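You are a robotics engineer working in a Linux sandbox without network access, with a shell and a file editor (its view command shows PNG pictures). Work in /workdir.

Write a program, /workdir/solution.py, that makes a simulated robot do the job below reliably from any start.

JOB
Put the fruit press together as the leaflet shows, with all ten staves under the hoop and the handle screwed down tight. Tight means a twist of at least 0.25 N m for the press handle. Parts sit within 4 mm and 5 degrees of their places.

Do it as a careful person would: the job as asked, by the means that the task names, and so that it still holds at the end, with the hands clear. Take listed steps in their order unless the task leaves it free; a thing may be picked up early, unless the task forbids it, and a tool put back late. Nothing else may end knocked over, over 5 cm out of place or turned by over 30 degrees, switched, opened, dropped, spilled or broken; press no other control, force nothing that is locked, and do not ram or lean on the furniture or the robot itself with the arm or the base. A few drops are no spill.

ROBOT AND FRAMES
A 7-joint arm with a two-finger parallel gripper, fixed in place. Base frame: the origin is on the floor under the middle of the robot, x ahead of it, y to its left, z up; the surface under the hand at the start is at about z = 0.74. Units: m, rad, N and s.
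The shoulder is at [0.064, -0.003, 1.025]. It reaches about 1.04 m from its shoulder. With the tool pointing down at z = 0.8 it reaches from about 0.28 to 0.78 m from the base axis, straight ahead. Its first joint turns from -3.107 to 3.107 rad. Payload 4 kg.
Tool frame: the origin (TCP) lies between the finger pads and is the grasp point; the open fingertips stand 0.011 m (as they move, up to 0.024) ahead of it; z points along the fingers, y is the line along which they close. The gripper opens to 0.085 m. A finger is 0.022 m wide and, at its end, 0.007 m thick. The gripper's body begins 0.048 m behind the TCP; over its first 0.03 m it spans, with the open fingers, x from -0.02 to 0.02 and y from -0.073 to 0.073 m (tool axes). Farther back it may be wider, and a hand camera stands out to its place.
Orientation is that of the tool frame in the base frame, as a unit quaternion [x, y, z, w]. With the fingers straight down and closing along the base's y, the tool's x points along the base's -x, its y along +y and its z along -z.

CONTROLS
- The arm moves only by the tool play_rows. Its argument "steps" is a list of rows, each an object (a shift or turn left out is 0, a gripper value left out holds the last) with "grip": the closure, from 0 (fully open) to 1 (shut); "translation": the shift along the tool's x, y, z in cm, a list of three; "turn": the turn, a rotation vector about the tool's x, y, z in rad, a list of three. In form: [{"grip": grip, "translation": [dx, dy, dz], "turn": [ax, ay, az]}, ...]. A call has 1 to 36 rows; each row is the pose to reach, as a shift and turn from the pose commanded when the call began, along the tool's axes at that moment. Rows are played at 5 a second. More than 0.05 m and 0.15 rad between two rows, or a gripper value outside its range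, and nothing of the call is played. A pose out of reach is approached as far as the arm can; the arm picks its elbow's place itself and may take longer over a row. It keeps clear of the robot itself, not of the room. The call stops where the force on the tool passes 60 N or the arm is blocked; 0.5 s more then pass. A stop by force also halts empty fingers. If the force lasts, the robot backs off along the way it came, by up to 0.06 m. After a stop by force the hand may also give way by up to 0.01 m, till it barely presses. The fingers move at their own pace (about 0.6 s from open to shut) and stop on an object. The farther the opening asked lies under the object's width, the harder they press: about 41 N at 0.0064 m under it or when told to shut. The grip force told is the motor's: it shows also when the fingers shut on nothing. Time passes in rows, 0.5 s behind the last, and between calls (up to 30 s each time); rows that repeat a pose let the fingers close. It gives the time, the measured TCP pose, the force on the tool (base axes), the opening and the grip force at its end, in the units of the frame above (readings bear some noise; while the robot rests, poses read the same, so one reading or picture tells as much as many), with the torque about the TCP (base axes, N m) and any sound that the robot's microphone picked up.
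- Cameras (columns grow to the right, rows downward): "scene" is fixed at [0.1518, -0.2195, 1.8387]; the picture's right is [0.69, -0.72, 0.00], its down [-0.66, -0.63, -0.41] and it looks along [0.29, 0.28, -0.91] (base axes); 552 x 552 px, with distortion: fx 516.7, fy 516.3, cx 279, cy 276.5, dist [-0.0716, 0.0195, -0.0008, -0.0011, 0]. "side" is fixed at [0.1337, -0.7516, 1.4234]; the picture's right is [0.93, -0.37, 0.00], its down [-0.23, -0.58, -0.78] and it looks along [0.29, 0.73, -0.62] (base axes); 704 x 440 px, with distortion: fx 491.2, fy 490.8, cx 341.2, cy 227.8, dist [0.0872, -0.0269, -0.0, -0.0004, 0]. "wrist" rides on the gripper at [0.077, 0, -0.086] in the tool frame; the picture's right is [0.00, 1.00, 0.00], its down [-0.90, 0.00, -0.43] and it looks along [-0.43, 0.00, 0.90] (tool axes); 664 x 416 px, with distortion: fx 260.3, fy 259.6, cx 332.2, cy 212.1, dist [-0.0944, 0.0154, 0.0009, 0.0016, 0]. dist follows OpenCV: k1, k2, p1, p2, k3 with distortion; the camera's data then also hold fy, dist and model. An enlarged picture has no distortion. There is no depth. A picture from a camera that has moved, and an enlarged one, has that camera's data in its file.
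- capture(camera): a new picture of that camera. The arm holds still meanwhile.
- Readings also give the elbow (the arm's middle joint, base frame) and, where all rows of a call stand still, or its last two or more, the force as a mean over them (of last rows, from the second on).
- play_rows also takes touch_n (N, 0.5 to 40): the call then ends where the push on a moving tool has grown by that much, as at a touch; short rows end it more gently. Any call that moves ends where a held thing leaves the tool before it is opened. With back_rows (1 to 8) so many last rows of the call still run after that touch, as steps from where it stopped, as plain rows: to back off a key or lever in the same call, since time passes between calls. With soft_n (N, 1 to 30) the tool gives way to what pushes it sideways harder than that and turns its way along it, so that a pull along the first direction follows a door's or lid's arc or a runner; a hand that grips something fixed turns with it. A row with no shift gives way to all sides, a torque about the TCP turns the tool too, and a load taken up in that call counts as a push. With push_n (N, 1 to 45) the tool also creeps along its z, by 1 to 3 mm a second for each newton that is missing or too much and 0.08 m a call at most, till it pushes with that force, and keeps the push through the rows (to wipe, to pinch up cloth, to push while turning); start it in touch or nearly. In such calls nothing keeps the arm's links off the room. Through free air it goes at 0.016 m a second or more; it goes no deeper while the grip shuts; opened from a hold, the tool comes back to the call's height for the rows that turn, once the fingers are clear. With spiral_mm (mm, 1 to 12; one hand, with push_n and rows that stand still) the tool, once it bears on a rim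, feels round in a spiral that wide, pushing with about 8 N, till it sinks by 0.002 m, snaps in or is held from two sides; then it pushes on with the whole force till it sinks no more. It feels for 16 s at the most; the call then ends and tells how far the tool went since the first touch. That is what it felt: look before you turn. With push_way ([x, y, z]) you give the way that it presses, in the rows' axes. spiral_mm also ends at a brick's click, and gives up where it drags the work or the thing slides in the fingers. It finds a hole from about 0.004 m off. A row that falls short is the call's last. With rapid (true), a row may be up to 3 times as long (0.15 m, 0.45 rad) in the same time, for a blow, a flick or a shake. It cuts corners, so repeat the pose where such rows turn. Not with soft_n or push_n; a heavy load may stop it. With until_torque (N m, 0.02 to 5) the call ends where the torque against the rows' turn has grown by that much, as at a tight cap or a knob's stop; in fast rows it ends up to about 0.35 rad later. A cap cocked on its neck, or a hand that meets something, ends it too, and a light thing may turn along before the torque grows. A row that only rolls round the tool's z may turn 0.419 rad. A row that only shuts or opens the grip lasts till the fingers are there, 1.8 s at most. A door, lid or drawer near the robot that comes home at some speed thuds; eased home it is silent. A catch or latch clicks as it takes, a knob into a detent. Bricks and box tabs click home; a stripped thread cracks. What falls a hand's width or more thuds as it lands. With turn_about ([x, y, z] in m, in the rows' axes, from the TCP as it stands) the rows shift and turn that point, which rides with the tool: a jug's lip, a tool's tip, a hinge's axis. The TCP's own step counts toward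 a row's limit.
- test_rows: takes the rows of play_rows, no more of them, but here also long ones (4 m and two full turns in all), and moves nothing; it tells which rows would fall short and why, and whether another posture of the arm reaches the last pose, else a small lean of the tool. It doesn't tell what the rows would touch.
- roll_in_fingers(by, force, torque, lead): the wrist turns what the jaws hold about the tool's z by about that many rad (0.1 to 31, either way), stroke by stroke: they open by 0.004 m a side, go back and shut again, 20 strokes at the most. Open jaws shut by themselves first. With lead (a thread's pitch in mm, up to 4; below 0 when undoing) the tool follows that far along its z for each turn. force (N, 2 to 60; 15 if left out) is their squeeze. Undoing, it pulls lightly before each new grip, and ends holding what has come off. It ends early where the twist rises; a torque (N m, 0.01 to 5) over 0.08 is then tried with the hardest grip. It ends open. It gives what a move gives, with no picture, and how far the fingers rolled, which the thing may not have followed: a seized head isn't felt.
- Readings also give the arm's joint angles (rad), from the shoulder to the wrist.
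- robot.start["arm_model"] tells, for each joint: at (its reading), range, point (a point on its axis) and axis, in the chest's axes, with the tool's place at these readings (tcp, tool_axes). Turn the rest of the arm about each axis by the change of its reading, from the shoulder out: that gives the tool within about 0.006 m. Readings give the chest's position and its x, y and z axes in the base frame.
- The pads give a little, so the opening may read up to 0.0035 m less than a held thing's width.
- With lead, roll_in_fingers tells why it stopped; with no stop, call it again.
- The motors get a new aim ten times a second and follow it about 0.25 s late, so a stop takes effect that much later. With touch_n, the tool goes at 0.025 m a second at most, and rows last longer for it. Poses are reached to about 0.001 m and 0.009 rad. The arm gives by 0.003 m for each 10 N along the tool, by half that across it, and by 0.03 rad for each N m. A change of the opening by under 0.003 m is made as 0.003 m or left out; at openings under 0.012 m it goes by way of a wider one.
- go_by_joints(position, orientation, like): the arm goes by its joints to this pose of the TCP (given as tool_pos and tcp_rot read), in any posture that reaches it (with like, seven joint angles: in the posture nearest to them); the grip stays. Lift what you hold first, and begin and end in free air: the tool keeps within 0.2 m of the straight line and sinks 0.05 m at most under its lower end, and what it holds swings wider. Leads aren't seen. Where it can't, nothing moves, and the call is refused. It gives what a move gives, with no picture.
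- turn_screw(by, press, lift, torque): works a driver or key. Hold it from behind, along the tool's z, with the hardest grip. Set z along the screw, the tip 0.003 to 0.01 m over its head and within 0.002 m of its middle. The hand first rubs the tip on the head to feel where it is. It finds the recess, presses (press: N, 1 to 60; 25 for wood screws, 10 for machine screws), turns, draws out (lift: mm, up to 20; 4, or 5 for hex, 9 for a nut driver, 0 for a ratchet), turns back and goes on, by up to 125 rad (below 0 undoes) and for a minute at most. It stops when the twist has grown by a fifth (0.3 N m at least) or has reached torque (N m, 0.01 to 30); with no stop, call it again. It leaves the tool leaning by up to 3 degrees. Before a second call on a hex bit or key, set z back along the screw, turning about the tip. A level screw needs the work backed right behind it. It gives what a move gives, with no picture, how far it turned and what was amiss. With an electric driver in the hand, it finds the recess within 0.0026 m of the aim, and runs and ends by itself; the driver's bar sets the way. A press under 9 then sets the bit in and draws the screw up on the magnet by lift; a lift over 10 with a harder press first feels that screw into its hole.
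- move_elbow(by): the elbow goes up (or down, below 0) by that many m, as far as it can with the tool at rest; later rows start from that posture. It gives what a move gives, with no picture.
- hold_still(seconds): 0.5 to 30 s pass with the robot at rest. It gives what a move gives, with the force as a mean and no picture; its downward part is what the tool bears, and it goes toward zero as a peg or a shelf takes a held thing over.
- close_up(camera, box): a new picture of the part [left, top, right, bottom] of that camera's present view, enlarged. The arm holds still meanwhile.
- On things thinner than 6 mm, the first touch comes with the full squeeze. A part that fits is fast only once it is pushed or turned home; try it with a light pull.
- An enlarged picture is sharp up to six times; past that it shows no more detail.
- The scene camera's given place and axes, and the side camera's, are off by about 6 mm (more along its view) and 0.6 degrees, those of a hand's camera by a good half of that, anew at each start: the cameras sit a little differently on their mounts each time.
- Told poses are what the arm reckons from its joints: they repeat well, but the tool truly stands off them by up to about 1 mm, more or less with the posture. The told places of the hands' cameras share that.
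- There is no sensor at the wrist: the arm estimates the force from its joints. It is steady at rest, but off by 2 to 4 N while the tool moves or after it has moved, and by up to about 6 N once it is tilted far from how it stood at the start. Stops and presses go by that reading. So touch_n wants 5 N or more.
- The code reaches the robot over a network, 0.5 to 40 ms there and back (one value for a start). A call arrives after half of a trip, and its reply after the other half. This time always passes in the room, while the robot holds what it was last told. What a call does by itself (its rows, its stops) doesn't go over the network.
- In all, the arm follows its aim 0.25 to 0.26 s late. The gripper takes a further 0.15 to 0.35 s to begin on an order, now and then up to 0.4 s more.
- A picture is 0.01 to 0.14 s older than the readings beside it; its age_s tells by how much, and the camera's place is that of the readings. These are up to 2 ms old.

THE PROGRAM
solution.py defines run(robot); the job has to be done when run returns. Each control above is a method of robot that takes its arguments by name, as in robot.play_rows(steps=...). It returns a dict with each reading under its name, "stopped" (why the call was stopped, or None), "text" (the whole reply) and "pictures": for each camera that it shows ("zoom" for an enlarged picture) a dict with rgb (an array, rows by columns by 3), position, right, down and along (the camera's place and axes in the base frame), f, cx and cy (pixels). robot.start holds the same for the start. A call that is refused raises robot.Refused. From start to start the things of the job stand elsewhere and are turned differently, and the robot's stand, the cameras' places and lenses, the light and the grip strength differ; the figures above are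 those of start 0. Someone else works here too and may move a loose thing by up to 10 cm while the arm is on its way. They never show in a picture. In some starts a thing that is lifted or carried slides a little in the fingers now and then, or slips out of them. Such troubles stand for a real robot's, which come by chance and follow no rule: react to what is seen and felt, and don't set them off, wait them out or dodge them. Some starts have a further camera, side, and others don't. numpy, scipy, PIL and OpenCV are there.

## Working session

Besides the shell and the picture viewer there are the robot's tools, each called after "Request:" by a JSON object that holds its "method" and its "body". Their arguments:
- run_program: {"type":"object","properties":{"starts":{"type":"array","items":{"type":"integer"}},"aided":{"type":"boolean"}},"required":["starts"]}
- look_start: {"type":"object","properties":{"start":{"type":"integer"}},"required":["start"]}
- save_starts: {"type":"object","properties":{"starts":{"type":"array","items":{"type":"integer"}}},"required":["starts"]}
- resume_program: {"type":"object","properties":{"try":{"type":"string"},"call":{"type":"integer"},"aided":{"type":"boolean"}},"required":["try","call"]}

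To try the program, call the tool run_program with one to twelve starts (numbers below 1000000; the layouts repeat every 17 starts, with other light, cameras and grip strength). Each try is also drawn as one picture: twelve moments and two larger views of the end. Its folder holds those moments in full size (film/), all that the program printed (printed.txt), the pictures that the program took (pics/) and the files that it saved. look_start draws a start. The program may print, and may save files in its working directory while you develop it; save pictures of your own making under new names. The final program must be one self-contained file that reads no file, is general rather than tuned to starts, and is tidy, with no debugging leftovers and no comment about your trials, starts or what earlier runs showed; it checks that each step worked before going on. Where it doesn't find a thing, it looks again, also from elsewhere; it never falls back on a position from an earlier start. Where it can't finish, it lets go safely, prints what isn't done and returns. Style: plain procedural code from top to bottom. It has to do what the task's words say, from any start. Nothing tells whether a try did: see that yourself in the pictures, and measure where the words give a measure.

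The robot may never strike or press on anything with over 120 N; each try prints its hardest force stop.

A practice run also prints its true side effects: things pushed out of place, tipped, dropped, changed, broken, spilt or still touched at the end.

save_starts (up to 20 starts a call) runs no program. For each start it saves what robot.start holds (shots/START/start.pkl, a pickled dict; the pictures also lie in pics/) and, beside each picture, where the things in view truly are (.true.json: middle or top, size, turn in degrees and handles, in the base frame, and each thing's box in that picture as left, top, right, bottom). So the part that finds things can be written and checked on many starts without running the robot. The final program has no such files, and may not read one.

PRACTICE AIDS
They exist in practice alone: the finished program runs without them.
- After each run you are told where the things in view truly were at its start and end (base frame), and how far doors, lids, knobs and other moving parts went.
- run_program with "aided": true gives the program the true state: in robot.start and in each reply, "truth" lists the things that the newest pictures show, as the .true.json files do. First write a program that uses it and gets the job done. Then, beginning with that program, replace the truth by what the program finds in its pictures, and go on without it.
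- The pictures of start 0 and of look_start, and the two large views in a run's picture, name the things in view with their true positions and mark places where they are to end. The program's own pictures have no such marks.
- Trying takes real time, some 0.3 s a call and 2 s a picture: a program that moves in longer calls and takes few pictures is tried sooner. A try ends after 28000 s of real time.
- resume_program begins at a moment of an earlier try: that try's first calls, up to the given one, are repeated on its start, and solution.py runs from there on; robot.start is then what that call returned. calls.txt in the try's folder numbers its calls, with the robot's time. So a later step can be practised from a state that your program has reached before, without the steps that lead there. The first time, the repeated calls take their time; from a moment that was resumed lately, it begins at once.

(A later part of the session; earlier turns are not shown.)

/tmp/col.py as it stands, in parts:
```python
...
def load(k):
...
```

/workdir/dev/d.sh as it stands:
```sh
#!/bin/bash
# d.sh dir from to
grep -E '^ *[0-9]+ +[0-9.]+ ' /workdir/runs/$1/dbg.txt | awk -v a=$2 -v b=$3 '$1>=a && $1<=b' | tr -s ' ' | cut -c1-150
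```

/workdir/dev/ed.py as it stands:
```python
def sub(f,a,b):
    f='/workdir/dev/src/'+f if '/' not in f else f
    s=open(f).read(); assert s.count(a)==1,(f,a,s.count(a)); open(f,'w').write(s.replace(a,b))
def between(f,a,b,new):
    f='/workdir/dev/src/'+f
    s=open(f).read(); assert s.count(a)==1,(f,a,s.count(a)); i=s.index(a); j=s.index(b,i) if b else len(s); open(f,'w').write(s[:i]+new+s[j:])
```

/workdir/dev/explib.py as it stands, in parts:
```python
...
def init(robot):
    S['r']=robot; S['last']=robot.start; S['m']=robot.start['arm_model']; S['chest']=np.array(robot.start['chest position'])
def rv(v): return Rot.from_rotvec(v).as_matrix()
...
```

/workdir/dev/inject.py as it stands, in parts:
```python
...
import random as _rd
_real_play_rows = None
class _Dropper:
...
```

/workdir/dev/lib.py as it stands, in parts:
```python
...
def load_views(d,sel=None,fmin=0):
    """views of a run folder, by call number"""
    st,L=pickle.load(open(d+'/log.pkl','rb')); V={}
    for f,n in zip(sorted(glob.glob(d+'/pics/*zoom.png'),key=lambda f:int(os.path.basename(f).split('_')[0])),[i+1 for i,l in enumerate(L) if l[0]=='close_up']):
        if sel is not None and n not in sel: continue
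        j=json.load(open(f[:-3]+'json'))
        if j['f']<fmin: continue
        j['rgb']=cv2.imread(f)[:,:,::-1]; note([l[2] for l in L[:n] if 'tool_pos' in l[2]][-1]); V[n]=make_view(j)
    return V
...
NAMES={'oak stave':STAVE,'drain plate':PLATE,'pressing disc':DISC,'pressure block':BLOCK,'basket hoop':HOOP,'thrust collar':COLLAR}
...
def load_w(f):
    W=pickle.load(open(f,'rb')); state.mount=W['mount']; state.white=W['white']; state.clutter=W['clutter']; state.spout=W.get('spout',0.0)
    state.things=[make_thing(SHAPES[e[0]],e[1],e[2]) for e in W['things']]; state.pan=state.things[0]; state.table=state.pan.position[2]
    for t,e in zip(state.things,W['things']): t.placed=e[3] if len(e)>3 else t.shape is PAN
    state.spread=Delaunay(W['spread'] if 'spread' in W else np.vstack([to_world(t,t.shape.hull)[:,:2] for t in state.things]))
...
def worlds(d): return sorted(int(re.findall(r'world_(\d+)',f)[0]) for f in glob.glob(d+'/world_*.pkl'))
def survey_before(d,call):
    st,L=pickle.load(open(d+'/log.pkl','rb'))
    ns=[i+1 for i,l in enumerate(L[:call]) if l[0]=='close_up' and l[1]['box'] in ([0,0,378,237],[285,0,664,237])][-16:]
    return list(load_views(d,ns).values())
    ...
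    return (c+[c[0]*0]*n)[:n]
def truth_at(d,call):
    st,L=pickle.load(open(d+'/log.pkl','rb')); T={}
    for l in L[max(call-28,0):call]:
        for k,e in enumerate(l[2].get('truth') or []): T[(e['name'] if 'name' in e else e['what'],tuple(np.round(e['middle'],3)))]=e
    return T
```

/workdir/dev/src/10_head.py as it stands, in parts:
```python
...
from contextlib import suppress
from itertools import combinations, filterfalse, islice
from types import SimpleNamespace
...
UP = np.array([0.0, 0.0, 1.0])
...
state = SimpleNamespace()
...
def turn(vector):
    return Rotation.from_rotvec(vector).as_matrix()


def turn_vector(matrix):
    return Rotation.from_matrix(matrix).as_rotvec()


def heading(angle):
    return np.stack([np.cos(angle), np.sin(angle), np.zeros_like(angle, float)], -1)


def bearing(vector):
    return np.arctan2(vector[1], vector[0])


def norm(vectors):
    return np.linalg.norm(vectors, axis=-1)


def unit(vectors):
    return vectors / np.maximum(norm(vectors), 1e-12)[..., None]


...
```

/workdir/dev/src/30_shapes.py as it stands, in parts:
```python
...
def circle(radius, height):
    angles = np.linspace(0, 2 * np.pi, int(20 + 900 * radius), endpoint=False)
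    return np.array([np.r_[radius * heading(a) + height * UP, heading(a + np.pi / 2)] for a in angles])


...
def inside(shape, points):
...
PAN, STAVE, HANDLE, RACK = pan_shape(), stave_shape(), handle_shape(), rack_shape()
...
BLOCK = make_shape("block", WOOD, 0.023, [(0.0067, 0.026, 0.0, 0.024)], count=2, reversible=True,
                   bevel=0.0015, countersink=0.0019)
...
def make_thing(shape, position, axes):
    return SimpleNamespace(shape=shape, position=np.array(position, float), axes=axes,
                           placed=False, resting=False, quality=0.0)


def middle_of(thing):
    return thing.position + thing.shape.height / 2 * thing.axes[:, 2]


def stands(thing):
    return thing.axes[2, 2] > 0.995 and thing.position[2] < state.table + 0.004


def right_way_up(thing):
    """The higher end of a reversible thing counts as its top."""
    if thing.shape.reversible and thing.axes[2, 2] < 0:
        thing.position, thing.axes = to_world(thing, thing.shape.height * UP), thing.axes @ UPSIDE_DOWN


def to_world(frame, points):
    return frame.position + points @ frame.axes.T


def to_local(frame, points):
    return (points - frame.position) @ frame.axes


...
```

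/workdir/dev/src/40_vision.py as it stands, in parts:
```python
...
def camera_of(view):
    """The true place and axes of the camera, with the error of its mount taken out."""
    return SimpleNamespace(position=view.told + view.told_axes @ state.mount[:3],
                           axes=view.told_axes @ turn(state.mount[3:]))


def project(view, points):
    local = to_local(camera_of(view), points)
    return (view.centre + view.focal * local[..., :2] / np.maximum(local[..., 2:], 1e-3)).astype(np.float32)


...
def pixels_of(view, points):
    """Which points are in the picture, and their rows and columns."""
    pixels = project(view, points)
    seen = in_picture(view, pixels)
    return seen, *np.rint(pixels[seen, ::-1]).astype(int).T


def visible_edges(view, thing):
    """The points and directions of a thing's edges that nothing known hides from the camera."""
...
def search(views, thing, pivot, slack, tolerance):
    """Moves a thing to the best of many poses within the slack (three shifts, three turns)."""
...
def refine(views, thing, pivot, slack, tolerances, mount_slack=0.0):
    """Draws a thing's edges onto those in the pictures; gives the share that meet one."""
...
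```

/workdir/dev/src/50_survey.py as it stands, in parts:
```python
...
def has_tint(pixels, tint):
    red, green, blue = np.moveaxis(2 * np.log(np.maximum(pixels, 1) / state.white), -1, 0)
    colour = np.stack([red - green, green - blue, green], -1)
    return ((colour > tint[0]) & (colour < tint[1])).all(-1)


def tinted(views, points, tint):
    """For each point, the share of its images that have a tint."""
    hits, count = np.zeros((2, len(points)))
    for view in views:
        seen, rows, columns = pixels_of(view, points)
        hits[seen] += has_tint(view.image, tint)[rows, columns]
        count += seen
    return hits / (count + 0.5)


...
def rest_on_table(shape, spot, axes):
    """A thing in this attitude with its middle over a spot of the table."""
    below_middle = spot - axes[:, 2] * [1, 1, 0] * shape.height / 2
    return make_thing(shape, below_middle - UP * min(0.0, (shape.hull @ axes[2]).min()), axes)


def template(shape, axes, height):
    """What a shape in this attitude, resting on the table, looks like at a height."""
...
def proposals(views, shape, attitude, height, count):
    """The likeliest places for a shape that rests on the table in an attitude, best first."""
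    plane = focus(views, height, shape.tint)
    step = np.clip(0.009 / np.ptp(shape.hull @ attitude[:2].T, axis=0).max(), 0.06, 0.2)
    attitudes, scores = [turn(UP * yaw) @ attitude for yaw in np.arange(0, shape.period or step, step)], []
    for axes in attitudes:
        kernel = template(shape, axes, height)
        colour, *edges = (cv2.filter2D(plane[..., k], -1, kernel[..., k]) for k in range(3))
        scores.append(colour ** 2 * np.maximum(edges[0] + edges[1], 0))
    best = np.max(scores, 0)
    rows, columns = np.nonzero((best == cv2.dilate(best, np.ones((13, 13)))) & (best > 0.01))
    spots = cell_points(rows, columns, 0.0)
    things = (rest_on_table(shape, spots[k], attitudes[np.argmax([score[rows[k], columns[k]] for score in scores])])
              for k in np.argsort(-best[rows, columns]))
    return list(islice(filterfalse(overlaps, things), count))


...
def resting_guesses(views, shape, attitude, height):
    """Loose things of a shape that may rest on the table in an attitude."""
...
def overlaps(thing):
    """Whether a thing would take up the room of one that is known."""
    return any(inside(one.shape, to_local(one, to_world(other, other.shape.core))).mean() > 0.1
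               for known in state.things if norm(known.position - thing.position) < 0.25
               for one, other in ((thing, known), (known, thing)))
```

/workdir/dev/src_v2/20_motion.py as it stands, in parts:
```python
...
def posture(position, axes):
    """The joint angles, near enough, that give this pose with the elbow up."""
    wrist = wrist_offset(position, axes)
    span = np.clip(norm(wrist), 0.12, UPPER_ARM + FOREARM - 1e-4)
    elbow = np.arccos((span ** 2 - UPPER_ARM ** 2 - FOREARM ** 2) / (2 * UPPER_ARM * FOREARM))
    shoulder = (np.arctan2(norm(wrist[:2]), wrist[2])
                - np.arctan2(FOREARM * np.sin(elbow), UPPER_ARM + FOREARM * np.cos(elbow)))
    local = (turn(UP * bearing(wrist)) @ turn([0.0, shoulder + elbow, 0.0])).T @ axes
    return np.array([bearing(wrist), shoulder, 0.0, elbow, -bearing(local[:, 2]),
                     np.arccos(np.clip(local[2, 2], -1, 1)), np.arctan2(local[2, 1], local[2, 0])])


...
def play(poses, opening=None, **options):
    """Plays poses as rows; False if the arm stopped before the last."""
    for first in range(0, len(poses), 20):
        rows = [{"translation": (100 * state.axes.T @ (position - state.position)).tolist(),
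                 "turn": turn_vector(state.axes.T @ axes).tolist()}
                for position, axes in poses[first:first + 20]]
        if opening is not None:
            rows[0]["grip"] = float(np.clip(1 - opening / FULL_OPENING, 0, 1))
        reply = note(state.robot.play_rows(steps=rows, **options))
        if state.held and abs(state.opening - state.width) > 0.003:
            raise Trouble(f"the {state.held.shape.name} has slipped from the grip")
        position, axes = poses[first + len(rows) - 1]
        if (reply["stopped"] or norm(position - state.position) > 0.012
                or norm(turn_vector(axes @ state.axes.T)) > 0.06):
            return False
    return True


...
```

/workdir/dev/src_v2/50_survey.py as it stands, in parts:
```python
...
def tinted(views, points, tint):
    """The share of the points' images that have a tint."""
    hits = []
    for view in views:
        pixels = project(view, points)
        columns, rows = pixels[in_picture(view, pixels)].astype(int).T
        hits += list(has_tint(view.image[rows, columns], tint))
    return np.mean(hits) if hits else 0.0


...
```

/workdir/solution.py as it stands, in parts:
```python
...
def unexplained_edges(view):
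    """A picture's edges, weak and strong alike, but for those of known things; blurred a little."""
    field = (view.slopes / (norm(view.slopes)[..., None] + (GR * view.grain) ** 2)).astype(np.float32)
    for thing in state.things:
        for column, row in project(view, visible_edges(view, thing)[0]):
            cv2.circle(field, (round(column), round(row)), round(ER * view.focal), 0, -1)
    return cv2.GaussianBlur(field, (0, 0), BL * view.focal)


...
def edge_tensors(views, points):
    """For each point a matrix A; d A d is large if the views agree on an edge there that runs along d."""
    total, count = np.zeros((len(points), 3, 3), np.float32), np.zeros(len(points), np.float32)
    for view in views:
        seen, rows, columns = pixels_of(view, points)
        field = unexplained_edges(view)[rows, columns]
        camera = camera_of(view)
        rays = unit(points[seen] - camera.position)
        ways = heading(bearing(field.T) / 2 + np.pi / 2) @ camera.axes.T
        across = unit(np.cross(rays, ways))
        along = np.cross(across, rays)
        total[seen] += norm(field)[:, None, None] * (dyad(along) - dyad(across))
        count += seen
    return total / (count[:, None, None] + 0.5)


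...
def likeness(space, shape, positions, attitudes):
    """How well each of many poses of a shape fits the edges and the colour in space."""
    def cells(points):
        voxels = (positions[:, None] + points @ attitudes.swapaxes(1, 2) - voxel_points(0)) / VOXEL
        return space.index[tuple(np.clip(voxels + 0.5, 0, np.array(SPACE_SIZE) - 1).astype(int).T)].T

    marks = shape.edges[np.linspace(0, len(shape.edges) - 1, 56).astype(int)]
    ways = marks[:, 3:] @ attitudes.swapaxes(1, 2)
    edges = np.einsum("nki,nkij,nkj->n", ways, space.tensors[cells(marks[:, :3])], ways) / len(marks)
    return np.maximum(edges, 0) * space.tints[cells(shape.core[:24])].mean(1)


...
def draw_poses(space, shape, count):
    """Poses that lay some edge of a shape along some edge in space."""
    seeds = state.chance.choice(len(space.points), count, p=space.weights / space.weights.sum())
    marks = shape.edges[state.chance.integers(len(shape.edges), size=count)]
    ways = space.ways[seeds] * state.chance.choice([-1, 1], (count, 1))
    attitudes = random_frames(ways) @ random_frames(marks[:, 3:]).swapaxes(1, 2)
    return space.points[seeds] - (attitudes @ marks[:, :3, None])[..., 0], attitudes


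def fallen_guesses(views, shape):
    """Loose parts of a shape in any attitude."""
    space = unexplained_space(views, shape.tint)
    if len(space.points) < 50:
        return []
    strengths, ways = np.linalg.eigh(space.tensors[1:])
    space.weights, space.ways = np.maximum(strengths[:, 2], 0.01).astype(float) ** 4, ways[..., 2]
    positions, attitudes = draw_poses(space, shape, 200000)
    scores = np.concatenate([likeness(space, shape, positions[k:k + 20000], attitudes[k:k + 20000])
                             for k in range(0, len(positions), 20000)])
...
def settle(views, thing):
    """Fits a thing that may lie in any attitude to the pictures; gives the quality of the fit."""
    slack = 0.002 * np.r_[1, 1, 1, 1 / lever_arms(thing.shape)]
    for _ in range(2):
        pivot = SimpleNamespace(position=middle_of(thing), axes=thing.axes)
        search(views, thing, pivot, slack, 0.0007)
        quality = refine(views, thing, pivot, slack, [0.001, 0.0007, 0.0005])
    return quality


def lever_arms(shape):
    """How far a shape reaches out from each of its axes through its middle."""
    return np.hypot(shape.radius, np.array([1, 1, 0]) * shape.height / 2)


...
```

View /tmp/a.png

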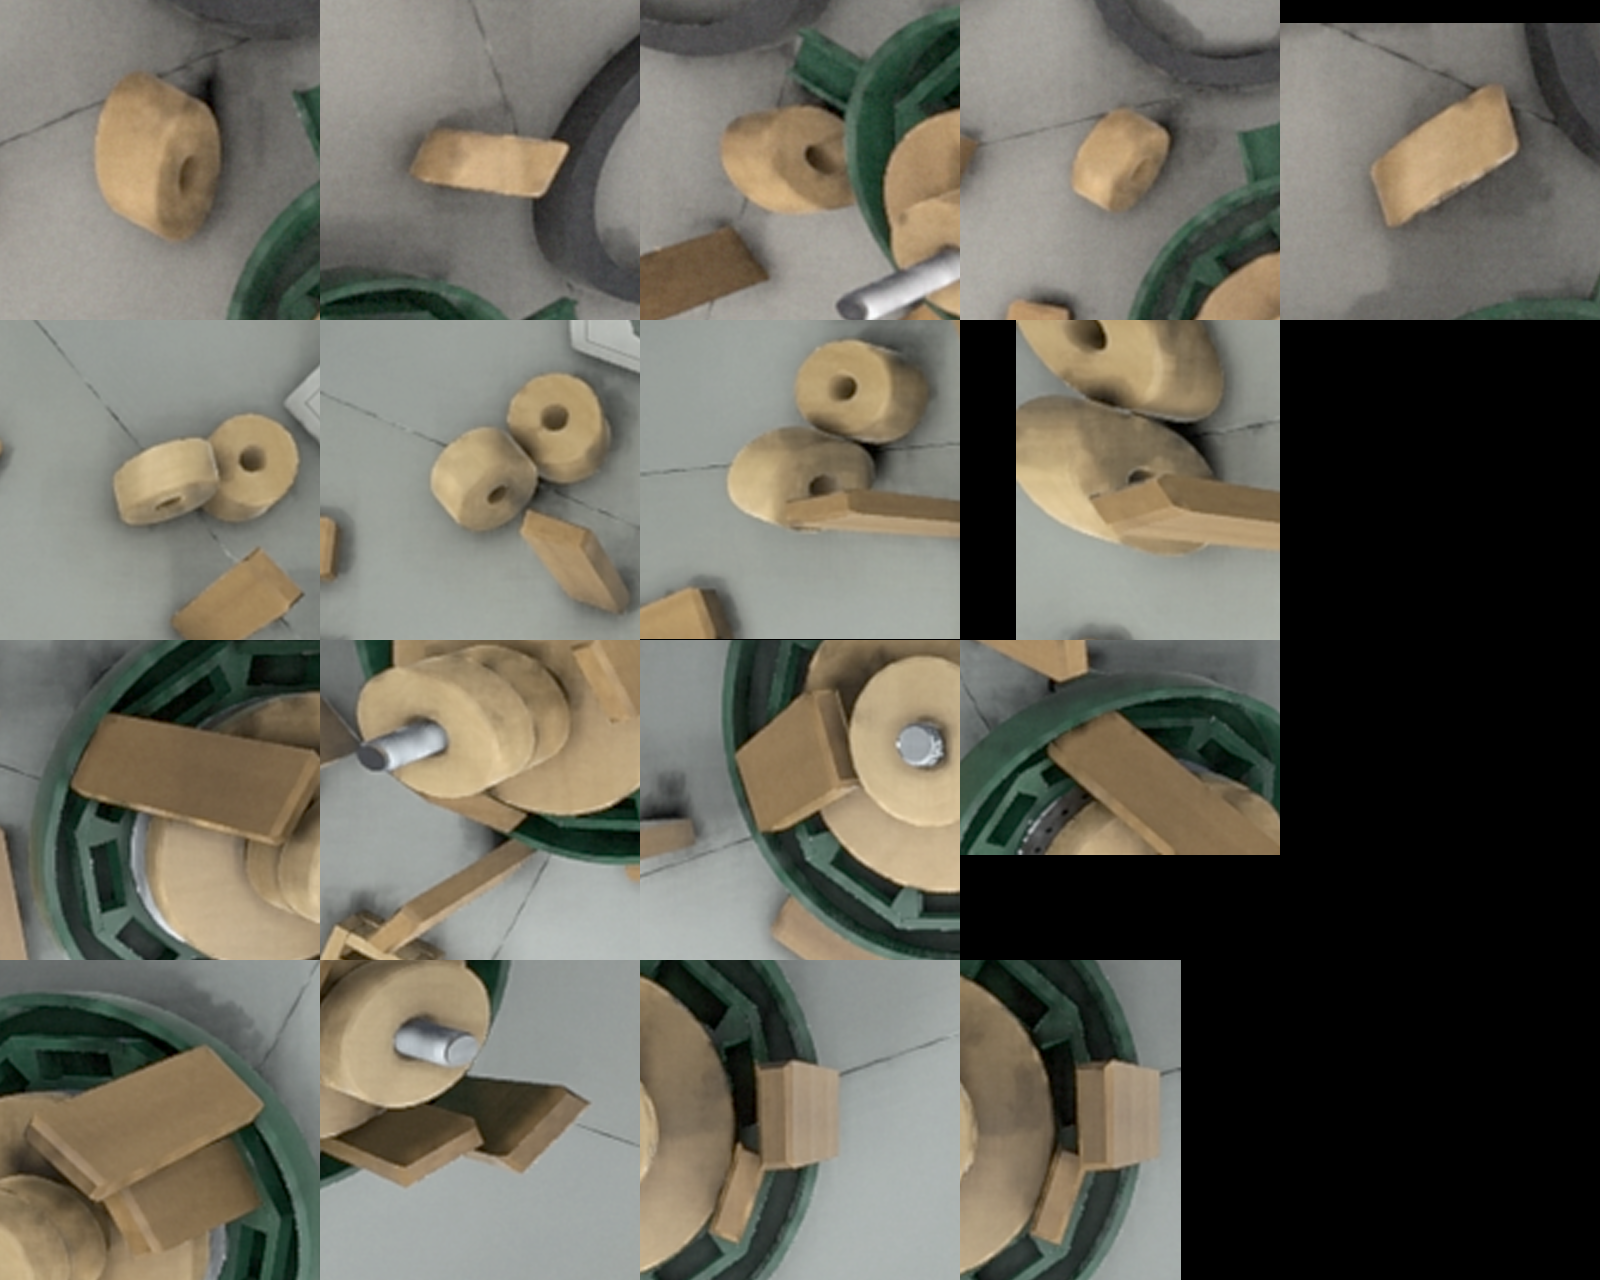

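```bash
cd /workdir/dev && python3 - <<'EOF'
s=open('lib.py').read(); s=s[:s.index('def truth_at')]+'''_LOGS={}
def logof(d):
    if d not in _LOGS: _LOGS[d]=pickle.load(open(d+'/log.pkl','rb'))[1]
    return _LOGS[d]
def truth_at(d,call):
    L=logof(d); ns=[i for i,l in enumerate(L[:call]) if l[0]=='close_up' and l[1]['box'] in ([0,0,378,237],[285,0,664,237])][-16:]; T=[]
    for i in ns[::-1]:
        for e in L[i][2].get('truth') or []:
            if e['name'] in NAMES and all(norm(np.array(e['centre'])-x['centre'])>0.004 for x in T): T.append(e)
    return T
def fallen_truth(d,call):
    out=[]
    for e in truth_at(d,call):
        c=np.array(e['centre']); sh=NAMES[e['name']]; r=norm((c-state.pan.position)[:2]); tilt=min(e['tilt'],180-e['tilt']) if sh.reversible else e['tilt']
        if tilt<5 and (e['foot_top_z'][0]<0.743 or r<0.004 or sh is STAVE and abs(r-0.066)<0.003 and abs(c[2]-0.83)<0.003): continue
        out.append((sh,c,e['tilt']))
    return out
'''
open('lib.py','w').write(s)
EOF
cat > /tmp/f4.py <<'EOF'
exec(open('/workdir/dev/lib.py').read())
for s in (102,103,107,108):
    d=f'/workdir/runs/016_start{s}'
    for w in worlds(d)[1:]:
        load_w(d+f'/world_{w}.pkl'); F=fallen_truth(d,w)
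        for sh,c,tilt in F:
            near=[(round(norm(middle_of(t)-c)*1000,1),round(np.degrees(np.arccos(t.axes[2,2])))) for t in state.things if t.shape is sh and norm(middle_of(t)-c)<0.03]
            print(s,w,sh.name,c,tilt,near)
EOF
python3 /tmp/f4.py; ./d.sh 016_start107 580 600 | cut -c1-120 | head -40
```

```text
102 284 stave [0.546 0.117 0.746] 90 [(np.float64(1.6), 91)]
102 284 block [0.652 0.031 0.766] 90 [(np.float64(1.1), 88)]
102 393 stave [0.351 0.391 0.746] 90 [(np.float64(1.6), 89)]
102 393 block [0.652 0.031 0.766] 90 [(np.float64(1.1), 88)]
102 538 block [0.652 0.031 0.766] 90 [(np.float64(1.0), 88)]
102 646 block [0.652 0.031 0.766] 90 [(np.float64(1.1), 88)]
103 230 stave [0.589 0.569 0.746] 90 [(np.float64(3.1), 90)]
103 230 block [0.668 0.453 0.766] 90 []
103 297 stave [0.589 0.569 0.746] 90 [(np.float64(3.6), 88)]
103 297 block [0.668 0.453 0.766] 90 []
103 406 stave [0.589 0.569 0.746] 90 [(np.float64(3.0), 90)]
103 406 block [0.668 0.453 0.766] 90 []
103 533 stave [0.589 0.569 0.746] 90 [(np.float64(2.9), 90)]
103 533 block [0.668 0.453 0.766] 90 []
103 661 stave [0.589 0.569 0.746] 90 [(np.float64(3.1), 90)]
103 661 block [0.668 0.453 0.766] 90 []
107 155 stave [0.664 0.404 0.746] 90 [(np.float64(3.5), 90)]
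107 155 stave [0.746 0.463 0.746] 90 [(np.float64(3.1), 90)]
107 279 stave [ 0.44  -0.017  0.746] 90 [(np.float64(2.2), 91)]
107 279 stave [0.746 0.463 0.746] 90 [(np.float64(3.2), 90)]
107 408 stave [ 0.44  -0.017  0.746] 90 [(np.float64(2.0), 90)]
107 408 stave [ 0.478 -0.319  0.746] 90 [(np.float64(1.8), 90)]
107 600 stave [ 0.44  -0.017  0.746] 90 [(np.float64(2.3), 90)]
107 600 stave [ 0.532 -0.042  0.838] 36 []
107 825 stave [ 0.44  -0.017  0.746] 90 [(np.float64(2.3), 89)]
107 825 stave [ 0.522 -0.04   0.835] 35 []
107 933 stave [ 0.44  -0.017  0.746] 90 [(np.float64(2.5), 89)]
107 933 stave [ 0.503 -0.18   0.85 ] 18 []
107 933 stave [ 0.522 -0.04   0.835] 35 []
108 373 stave [0.637 0.104 0.746] 90 [(np.float64(1.7), 90)]
108 467 stave [0.407 0.07  0.746] 90 [(np.float64(2.6), 90)]
108 556 stave [0.394 0.115 0.746] 90 [(np.float64(10.0), 88)]
108 633 stave [0.397 0.103 0.746] 90 [(np.float64(2.0), 90)]
108 717 stave [0.418 0.164 0.746] 90 [(np.float64(2.9), 85)]
582 1330.1 rack 0.0235 [0.96 0.95 0.69 0.67 0.55 0.48 0.46]
582 1330.1 hoop 0.018 [0.81]
582 1330.1 handle 0.015 [0.81 0.36 0.24]
582 1330.1 collar 0.011 [0.91 0.46 0.39 0.38 0.34]
582 1330.1 stave 0.093 [0.9 0.9 0.89 0.88 0.88 0.86 0.83 0.55 0.52 0.49 0.48 0.46]
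582 1330.1 is_at stave 0.25 0.5
582 1330.1 is_at stave 0.25 0.5
582 1330.1 is_at stave 0.45 1.0
582 1330.1 is_at stave 0.45 1.0
582 1330.1 is_at stave 0.53 1.3
582 1330.1 is_at stave 0.53 1.3
582 1330.1 is_at stave 0.44 1.5
582 1330.1 is_at stave 0.44 1.5
582 1330.1 stave 0.093 [0.48 0.41 0.33 0.28 0.27 0.23 0.2 ]
582 1330.1 fallen stave [0.73 0.72 0.73 0.64 0.61 0.62 0.74 0.73 0.73 0.64 0.63 0.72 0.63 0.61]
582 1330.1 stave 0.012 [0.67 0.58 0.51 0.46 0.46 0.31 0.3 ]
582 1330.1 stave 0.032 [0.64 0.62 0.56 0.53 0.51 0.45 0.45]
587 1371.7 confirm stave [ 0.4412 -0.0186 0.7469] [ 0.9999 0.0096 -0.0074] False 0.73 0.85
587 1371.7 confirm stave [ 0.4412 -0.0186 0.7469] [-0.9999 -0.0109 -0.0098] False 0.72 0.86
587 1371.7 confirm stave [ 0.4412 -0.0186 0.7469] [-0.9999 -0.0107 -0.0095] False 0.73 0.86
587 1371.7 confirm stave [ 0.4411 -0.0184 0.7479] [-0.8617 0.5069 -0.0205] False 0.64 0.67
587 1371.7 confirm stave [ 0.4408 -0.0182 0.754 ] [0.9744 0.2129 0.0723] False 0.61 0.74
587 1371.7 confirm stave [ 0.4411 -0.0185 0.7499] [-0.9908 0.1353 -0.0001] False 0.62 0.7
587 1371.7 confirm stave [ 0.4412 -0.0186 0.7469] [ 0.9999 -0.0096 0.0095] False 0.74 0.86
587 1371.7 confirm stave [ 0.4412 -0.0186 0.7469] [-0.9999 -0.0103 -0.0108] False 0.73 0.86
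587 1371.7 confirm stave [ 0.4412 -0.0186 0.7469] [-0.9999 0.0104 0.0099] False 0.73 0.86
587 1371.7 confirm stave [ 0.4412 -0.0187 0.747 ] [-1. 0.0012 -0.0076] False 0.64 0.84
587 1371.7 confirm stave [ 0.4412 -0.0186 0.7472] [ 1. -0.0053 -0.0034] False 0.63 0.82
587 1371.7 confirm stave [ 0.4412 -0.0186 0.7469] [ 0.9999 0.0095 -0.0075] False 0.72 0.85
587 1371.7 confirm stave [ 0.4417 -0.0196 0.7538] [-0.9145 -0.4046 0.0076] False 0.63 0.75
587 1371.7 confirm stave [ 0.4389 -0.0203 0.7466] [-0.9997 -0.0136 -0.0226] False 0.61 0.8
587 1371.7 confirm stave [ 0.4388 -0.0203 0.7465] [ 0.9997 0.0159 -0.0182] False 0.62 0.79
587 1371.7 confirm stave [ 0.4411 -0.0188 0.7502] [-0.9788 0.2002 0.044 ] False 0.62 0.79
587 1371.7 confirm stave [ 0.4412 -0.0186 0.7469] [-0.9999 -0.0085 -0.0088] False 0.63 0.86
587 1371.7 confirm stave [ 0.4413 -0.0196 0.7566] [-0.8977 0.4386 0.0426] False 0.61 0.75
587 1371.7 confirm stave [ 0.4389 -0.0203 0.7467] [-0.9997 0.0136 0.0219] False 0.61 0.79
587 1371.7 confirm stave [ 0.4412 -0.0186 0.7469] [ 0.9999 0.0094 -0.0076] False 0.69 0.85
587 1371.7 confirm stave [ 0.4417 -0.0196 0.7532] [-0.921 0.3893 -0.0136] False 0.63 0.73
587 1371.7 confirm stave [ 0.4401 -0.0174 0.7586] [-0.6245 0.7809 -0.0099] False 0.6 0.64
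587 1371.7 confirm stave [ 0.4389 -0.0203 0.7467] [ 0.9996 -0.0142 0.0229] False 0.57 0.81
```

```bash
cd /workdir/dev && cat > /tmp/f5.py <<'EOF'
exec(open('/workdir/dev/lib.py').read())
d='/workdir/runs/016_start107'; L=logof(d)
for a,b in ((177,180),(285,288),(413,416),(724,726)):
    for n in range(a,b+1):
        nm,k,e=L[n-1]
        if nm!='play_rows': continue
        p0=[l[2] for l in L[:n-1] if 'tool_pos' in l[2]][-1]; R0=Rotation.from_quat(p0['tcp_rot']).as_matrix(); r=k['steps'][-1]
        P=np.array(p0['tool_pos'])+R0@np.array(r.get('translation',[0,0,0]))/100; R=R0@turn(r.get('turn',[0,0,0]))
        R1=Rotation.from_quat(e['tcp_rot']).as_matrix()
        print(n,len(k['steps']),'dt %.1f'%(e['t']-p0['t']),'miss',round(norm(P-e['tool_pos']),3),round(norm(turn_vector(R@R1.T)),2),'q',np.round(e['joint angles'],2),'want',np.round(posture(P,R),2))
    print(L[b-1][2]['text'][:200].replace('\n',' '))
print([(j['at'],j['range']) for j in pickle.load(open(d+'/log.pkl','rb'))[0]['arm_model']['joints']])
EOF
python3 /tmp/f5.py
```

```text
177 10 dt 3.0 miss 0.001 0.01 q [-0.93  1.06  0.3   1.34 -0.91  1.32  2.54] want [-1.09  1.06  0.    1.33 -0.68  1.19  2.4 ]
178 1 dt 2.0 miss 0.0 0.0 q [-0.93  1.06  0.3   1.34 -0.9   1.32  2.54] want [-1.08  1.05  0.    1.33 -0.68  1.19  2.4 ]
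179 6 dt 1.9 miss 0.0 0.0 q [-0.92  1.01  0.3   1.34 -0.88  1.35  2.5 ] want [-1.08  1.    0.    1.33 -0.66  1.23  2.37]
180 20 dt 4.7 miss 0.022 0.09 q [ 0.4   0.78  0.52  0.97 -0.02  2.05  0.66] want [0.24 0.81 0.   0.91 0.21 2.15 0.37]
t: 356.4 tool_pos: [0.4788, 0.023, 1.0452] tcp_rot: [0.907, 0.268, -0.321, 0.061] ft_force: [0.4, 0.9, 2.4] ft_torque: [0.1, 0.0, 0.3] width: 0.032 grasp_force: 39.7 joint angles: [0.401, 0.777, 0.515
285 1 dt 1.3 miss 0.001 0.0 q [ 0.71  1.09  0.35  1.2  -0.98  0.42  0.89] want [ 0.55  1.08  0.    1.19 -0.3   0.3   0.42]
286 6 dt 1.9 miss 0.0 0.0 q [ 0.73  1.05  0.39  1.19 -0.94  0.47  0.83] want [ 0.55  1.03  0.    1.19 -0.27  0.34  0.38]
287 20 dt 4.7 miss 0.001 0.0 q [ 0.34  0.78  0.72  0.81 -0.49  1.78  0.79] want [ 0.08  0.73  0.    0.79 -0.03  1.71  0.54]
288 17 dt 2.4 miss 0.253 0.6 q [ 0.03  0.9   0.3   0.52 -0.02  2.04  0.78] want [-0.22  1.05  0.    0.92  0.64  1.92  0.73]
t: 635.9 tool_pos: [0.5981, -0.0738, 1.0447] tcp_rot: [0.94, 0.285, -0.184, 0.025] ft_force: [1.5, 0.9, 2.0] ft_torque: [0.04, 0.26, 0.11] width: 0.0324 grasp_force: 40.1 joint angles: [0.03, 0.902, 0
413 9 dt 2.8 miss 0.001 0.01 q [-1.34  1.12 -0.51  1.32 -0.21  1.05  2.09] want [-1.09  1.06  0.    1.33 -0.68  1.19  2.41]
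414 1 dt 2.0 miss 0.001 0.0 q [-1.34  1.12 -0.51  1.32 -0.21  1.05  2.09] want [-1.09  1.05  0.    1.34 -0.68  1.19  2.41]
415 6 dt 1.9 miss 0.001 0.0 q [-1.35  1.07 -0.52  1.32 -0.22  1.09  2.07] want [-1.09  1.    0.    1.34 -0.67  1.23  2.38]
416 20 dt 4.4 miss 0.034 0.52 q [-0.56  0.82  0.07  0.71  0.01  2.05  0.97] want [-0.4   1.01  0.    0.51  0.33  2.34  0.61]
t: 967.3 tool_pos: [0.4598, -0.2826, 1.0445] tcp_rot: [0.961, 0.165, -0.177, -0.133] ft_force: [0.4, 0.3, 0.8] ft_torque: [-0.02, 0.09, 0.04] width: 0.032 grasp_force: 39.6 joint angles: [-0.564, 0.82
724 5 dt 1.7 miss 0.001 0.01 q [ 0.92  0.45  0.52  1.65 -1.02  0.91  1.5 ] want [ 0.58  0.42  0.    1.63 -0.75  0.74  1.31]
726 11 dt 6.3 miss 0.044 0.15 q [ 1.69  0.4   0.54  1.7   0.18  0.5  -0.6 ] want [ 1.46  0.42  0.    1.63  0.75  0.74 -1.31]
t: 1690.8 tool_pos: [0.3078, 0.5466, 1.0202] tcp_rot: [0.876, 0.359, 0.299, -0.118] ft_force: [0.4, 1.6, 0.3] ft_torque: [-0.16, 0.34, -0.27] width: 0.0852 grasp_force: 0.2 joint angles: [1.693, 0.403Traceback (most recent call last):
  File "/tmp/f5.py", line 12, in <module>
    print([(j['at'],j['range']) for j in pickle.load(open(d+'/log.pkl','rb'))[0]['arm_model']['joints']])
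                                         ~~~~~~~~~~~~~~~~~~~~~~~~~~~~~~~~~~~~~~~~~~~~~~~~~~~~^^^^^^^^^^
KeyError: 'joints'
```

```bash
cd /workdir/dev && cat > src/55_fallen.py <<'EOF'
# ------------------------------------------------------------ fallen parts

VOXEL, SPACE_CORNER, SPACE_SIZE = 0.003, np.array([0.15, -0.68, -0.003]), np.array([300, 454, 66])
ON_ITS_SIDE = turn([0.0, np.pi / 2, 0.0])


def voxel_points(voxels):
    return (SPACE_CORNER + state.table * UP + VOXEL * voxels).astype(np.float32)


def in_batches(function, size, *arrays):
    return np.concatenate([function(*(array[k:k + size] for array in arrays)) for k in range(0, len(arrays[0]), size)])


def unexplained_edges(view):
    """A picture's edges, weak and strong alike, but for those of known things; blurred a little."""
    field = (view.slopes / (norm(view.slopes)[..., None] + (GR * view.grain) ** 2)).astype(np.float32)
    for thing in state.things:
        points = visible_edges(view, thing)[0]
        for column, row in project(view, points[tinted([view], points, thing.shape.tint) >= NEED]):
            cv2.circle(field, (round(column), round(row)), round(ER * view.focal), 0, -1)
    return cv2.GaussianBlur(field, (0, 0), BL * view.focal)


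GR, ER, BL, NEED, PW, CROWD = 5, 0.007, 0.003, 0, 3, 0.98


def edge_tensors(views, points):
    """For each point a matrix A; d A d is large if the views agree on an edge there that runs along d."""
    total, count = np.zeros((len(points), 3, 3), np.float32), np.zeros(len(points), np.float32)
    for view in views:
        camera, (seen, rows, columns) = camera_of(view), pixels_of(view, points)
        field = unexplained_edges(view)[rows, columns]
        rays = unit(points[seen] - camera.position)
        across = unit(np.cross(rays, heading(bearing(field.T) / 2 + np.pi / 2) @ camera.axes.T))
        for sign, way in ((1, np.cross(across, rays)), (-1, across)):
            way = (way * np.sqrt(norm(field))[:, None]).astype(np.float32)
            total[seen] += sign * way[:, :, None] * way[:, None]
        count += seen
    return total / (count[:, None, None] + 0.5)


def unexplained_space(views, tint):
    """The colour and the edges in the voxels of a tint and next to them, but for those that known things fill."""
    coarse = voxel_points(2 * np.indices(SPACE_SIZE // 2, np.int16).reshape(3, -1).T + 0.5)
    wanted = in_batches(lambda points: tinted(views, points, tint) > 0.5, 200000, coarse)
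    wanted &= (coarse[:, 2] < state.table + 0.1) | (norm((coarse - state.pan.position)[:, :2]) < 0.13)
    voxels = np.argwhere(np.kron(binary_dilation(wanted.reshape(SPACE_SIZE // 2)), np.ones((2, 2, 2), bool)))
    for thing in state.things:
        voxels = voxels[~inside(thing.shape, to_local(thing, voxel_points(voxels)))]
    index = np.zeros(SPACE_SIZE, np.int32)
    index[tuple(voxels.T)] = 1 + np.arange(len(voxels))
    points = voxel_points(np.vstack([-SPACE_SIZE, voxels]))
    return SimpleNamespace(points=points, index=index, tints=tinted(views, points, tint),
                           tensors=edge_tensors(views, points))


def likeness(space, shape, positions, attitudes):
    """How well each of many poses of a shape fits the edges and the colour in space."""
    def cells(points):
        voxels = (positions[:, None] + points @ attitudes.swapaxes(1, 2) - voxel_points(0)) / VOXEL
        return space.index[tuple(np.clip(voxels + 0.5, 0, SPACE_SIZE - 1).astype(int).T)].T

    marks = shape.edges[np.linspace(0, len(shape.edges) - 1, 56).astype(int)]
    ways = marks[:, 3:] @ attitudes.swapaxes(1, 2)
    edges = np.einsum("nki,nkij,nkj->n", ways, space.tensors[cells(marks[:, :3])], ways) / len(marks)
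    return np.maximum(edges, 0) * space.tints[cells(shape.core[:24])].mean(1)


def random_frames(ways):
    across = unit(np.cross(ways, state.chance.normal(size=ways.shape)))
    return np.stack([ways, across, np.cross(ways, across)], -1).astype(np.float32)


def draw_poses(space, shape, count):
    """Poses that lay some edge of a shape along some edge in space."""
    strengths, ways = np.linalg.eigh(space.tensors)
    weights = np.clip(strengths[:, 2], 0.01, 0.4).astype(float) ** PW
    seeds = state.chance.choice(len(weights), count, p=weights / weights.sum())
    marks = shape.edges[state.chance.integers(len(shape.edges), size=count)]
    attitudes = (random_frames(ways[seeds, :, 2] * state.chance.choice([-1, 1], (count, 1)))
                 @ random_frames(marks[:, 3:]).swapaxes(1, 2))
    return space.points[seeds] - (attitudes @ marks[:, :3, None])[..., 0], attitudes


def by_merit(scores, places, discount):
    """The order from best to worst, with a discount for each better one at about the same place."""
    cells = np.floor(places / 0.04) @ [1, 100, 10000]
    order = np.lexsort((-scores, cells))
    rivals = np.arange(len(order)) - np.searchsorted(cells[order], cells[order])
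    return order[np.argsort(-scores[order] * discount ** rivals)]


def likely_poses(space, shape):
    """Draws many poses, and lets the better ones climb to the best fit near them."""
    positions, attitudes = draw_poses(space, shape, 200000)
    scores = in_batches(partial(likeness, space, shape), 4000, positions, attitudes)
    for count, step in zip(np.geomspace(8000, 1000, 50).astype(int), np.geomspace(0.004, 0.001, 50)):
        best = by_merit(scores, positions + shape.height / 2 * attitudes[..., 2], 1 - 20 / count)[:count]
        positions, attitudes, scores = positions[best], attitudes[best], scores[best]
        shifts, turns = state.chance.normal(size=(2, count, 3)) * state.chance.choice([0, step], (2, count, 3))
        turned = attitudes @ turn(turns / lever_arms(shape))
        moved = positions + (attitudes @ shifts[..., None])[..., 0] + shape.height / 2 * (attitudes - turned)[..., 2]
        gains = in_batches(partial(likeness, space, shape), 4000, moved, turned) - scores
        better = gains > 0
        positions[better], attitudes[better], scores[better] = moved[better], turned[better], (scores + gains)[better]
    things, hulls, corners = [], [], shape.hull[::len(shape.hull) // 16]
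    for k in np.argsort(-scores):
        thing = make_thing(shape, positions[k], turn(turn_vector(attitudes[k])))
        rivals = [hull for other, hull in zip(things, hulls) if norm(middle_of(other) - middle_of(thing)) < 0.03]
        if (len(things) < 24 and len(rivals) < 5 and not overlaps(thing)
                and all(hull.query(to_world(thing, corners))[0].max() > 0.006 for hull in rivals)):
            right_way_up(thing)
            thing.score = scores[k]
            things.append(thing)
            hulls.append(cKDTree(to_world(thing, shape.hull)))
    return things


def lever_arms(shape):
    """How far a shape reaches out from each of its axes through its middle."""
    return np.hypot(shape.radius, np.array([1, 1, 0]) * shape.height / 2)


def settle(views, thing):
    """Fits a thing that may lie in any attitude to the pictures; gives the quality of the fit."""
    slack = 0.002 * np.r_[1, 1, 1, 1 / lever_arms(thing.shape)]
    for lengthwise in (0.0, thing.shape.height / 7):
        pivot = SimpleNamespace(position=middle_of(thing), axes=thing.axes)
        search(views, thing, pivot, np.r_[0, 0, lengthwise, 0, 0, 0] if lengthwise else slack, 0.0007)
        quality = refine(views, thing, pivot, slack, [0.001, 0.0007, 0.0005])
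    return quality


def fallen_guesses(views, shape):
    """Loose parts of a shape in any attitude."""
    guesses = likely_poses(unexplained_space(views, shape.tint), shape)
    for thing in guesses:
        thing.quality = settle(views, thing)
    dbg('fallen', shape.name, np.round([thing.quality for thing in guesses], 2)[:14])
    if shape is STAVE:
        guesses += resting_guesses(views, shape, ON_ITS_SIDE, 0.012)
        guesses += resting_guesses(views, shape, ON_ITS_SIDE @ turn(UP * np.pi / 2), 0.032)
    return guesses


EOF
python3 - <<'EOF'
from ed import *
sub('10_head.py','from itertools','from functools import partial\nfrom itertools')
sub('50_survey.py','has_tint(view.image, tint)[rows, columns]','has_tint(view.image[rows, columns], tint)')
sub('50_survey.py','''    attitudes, scores = [turn(UP * yaw) @ attitude for yaw in np.arange(0, shape.period or step, step)], []
    for axes in attitudes:
        kernel = template(shape, axes, height)
        colour, *edges = (cv2.filter2D(plane[..., k], -1, kernel[..., k]) for k in range(3))
        scores.append(colour ** 2 * np.maximum(edges[0] + edges[1], 0))
    best = np.max(scores, 0)
''','''    best, yaws = np.zeros((2, *plane.shape[:2]), np.float32)
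    for yaw in np.arange(0, shape.period or step, step):
        kernel = template(shape, turn(UP * yaw) @ attitude, height)
        colour, *edges = (cv2.filter2D(plane[..., k], -1, kernel[..., k]) for k in range(3))
        scores = colour ** 2 * (edges[0] + edges[1])
        yaws[scores > best] = yaw
        best = np.maximum(best, scores)
''')
sub('50_survey.py','''    things = (rest_on_table(shape, spots[k], attitudes[np.argmax([score[rows[k], columns[k]] for score in scores])])
''','''    things = (rest_on_table(shape, spots[k], turn(UP * yaws[rows[k], columns[k]]) @ attitude)
''')
EOF
cat > /tmp/f6.py <<'EOF'
exec(open('/workdir/dev/lib.py').read())
import sys,resource
for a in sys.argv[2:]: exec(a)
def dbg(*a): pass
CASES=[('016_start103',230,BLOCK),('016_start107',600,STAVE),('016_start107',933,STAVE),('016_start108',556,STAVE),('016_start102',284,BLOCK),('016_start107',155,STAVE)]
for i in eval(sys.argv[1]):
    r,w,sh=CASES[i]; d='/workdir/runs/'+r
    load_w(d+f'/world_{w}.pkl'); V=survey_before(d,w); F=[f for f in fallen_truth(d,w) if f[0] is sh]
    state.things=[t for t in state.things if t.placed or stands(t)]
    t=time.time(); sp=unexplained_space(V,sh.tint); t1=time.time(); G=likely_poses(sp,sh); t2=time.time()
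    for g in G: g.quality=settle(V,g)
    print(r,w,len(sp.points),'t %.0f %.0f %.0f'%(t1-t,t2-t1,time.time()-t2),'MB',resource.getrusage(0).ru_maxrss//1024)
    for _,c,tilt in F:
        print('  true',c,tilt,[(k,round(float(g.score),2),round(float(g.quality),2),round(float(norm(middle_of(g)-c)*1000))) for k,g in enumerate(G) if norm(middle_of(g)-c)<0.025])
    print('  false',[(k,round(float(g.score),2),round(float(g.quality),2),tuple(np.round(middle_of(g),2).tolist())) for k,g in enumerate(G) if all(norm(middle_of(g)-c)>0.025 for _,c,_ in F) and g.quality>0.55][:5])
EOF
(python3 /tmp/f6.py 0,1,2 > /tmp/o1 2>&1 &  python3 /tmp/f6.py 3,4,5 > /tmp/o2 2>&1; wait); cat /tmp/o1 /tmp/o2
```

```text
016_start103 230 253753 t 15 5 20 MB 339
  true [0.668 0.453 0.766] 90 []
  false [(5, 0.16, 0.55, (0.57, 0.55, 0.79)), (11, 0.16, 0.59, (0.57, 0.53, 0.81)), (13, 0.15, 0.57, (0.57, 0.53, 0.8)), (17, 0.15, 0.58, (0.6, 0.55, 0.75))]
016_start107 600 231801 t 11 5 25 MB 411
  true [ 0.44  -0.017  0.746] 90 [(0, 0.2, 0.72, 3), (1, 0.2, 0.72, 3), (2, 0.19, 0.63, 10), (3, 0.19, 0.73, 3), (4, 0.19, 0.72, 3)]
  true [ 0.532 -0.042  0.838] 36 [(14, 0.1, 0.91, 2), (15, 0.09, 0.82, 4)]
  false [(20, 0.09, 0.72, (0.5, 0.19, 0.73))]
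016_start107 933 233764 t 9 4 28 MB 452
  true [ 0.44  -0.017  0.746] 90 [(0, 0.2, 0.7, 3), (1, 0.2, 0.6, 7), (2, 0.2, 0.67, 4), (3, 0.2, 0.59, 7), (4, 0.19, 0.71, 3), (8, 0.12, 0.5, 24)]
  true [ 0.503 -0.18   0.85 ] 18 [(11, 0.11, 0.83, 3), (13, 0.11, 0.89, 3), (17, 0.1, 0.69, 13), (20, 0.1, 0.59, 10)]
  true [ 0.522 -0.04   0.835] 35 [(22, 0.1, 0.85, 2)]
  false [(14, 0.1, 0.61, (0.5, 0.19, 0.72)), (15, 0.1, 0.59, (0.5, 0.2, 0.72)), (16, 0.1, 0.69, (0.5, 0.19, 0.73))]
016_start108 556 239212 t 15 4 24 MB 333
  true [0.394 0.115 0.746] 90 [(0, 0.35, 0.73, 2), (1, 0.34, 0.72, 1), (2, 0.34, 0.71, 1), (3, 0.34, 0.64, 5), (4, 0.34, 0.58, 10)]
  false []
016_start102 284 225736 t 10 4 23 MB 396
  true [0.652 0.031 0.766] 90 [(0, 0.17, 0.75, 1), (1, 0.17, 0.75, 1), (2, 0.15, 0.75, 2), (3, 0.14, 0.75, 1), (20, 0.11, 0.6, 9)]
  false []
016_start107 155 230270 t 8 4 23 MB 469
  true [0.664 0.404 0.746] 90 [(0, 0.28, 0.8, 5), (1, 0.27, 0.89, 4), (2, 0.26, 0.69, 3), (3, 0.26, 0.68, 4), (4, 0.26, 0.72, 5), (14, 0.14, 0.52, 23)]
  true [0.746 0.463 0.746] 90 [(5, 0.23, 0.57, 8), (6, 0.22, 0.46, 13), (7, 0.22, 0.84, 4), (8, 0.22, 0.5, 12), (9, 0.21, 0.46, 14), (10, 0.2, 0.72, 11), (11, 0.17, 0.69, 17), (15, 0.14, 0.63, 17)]
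  false []
```

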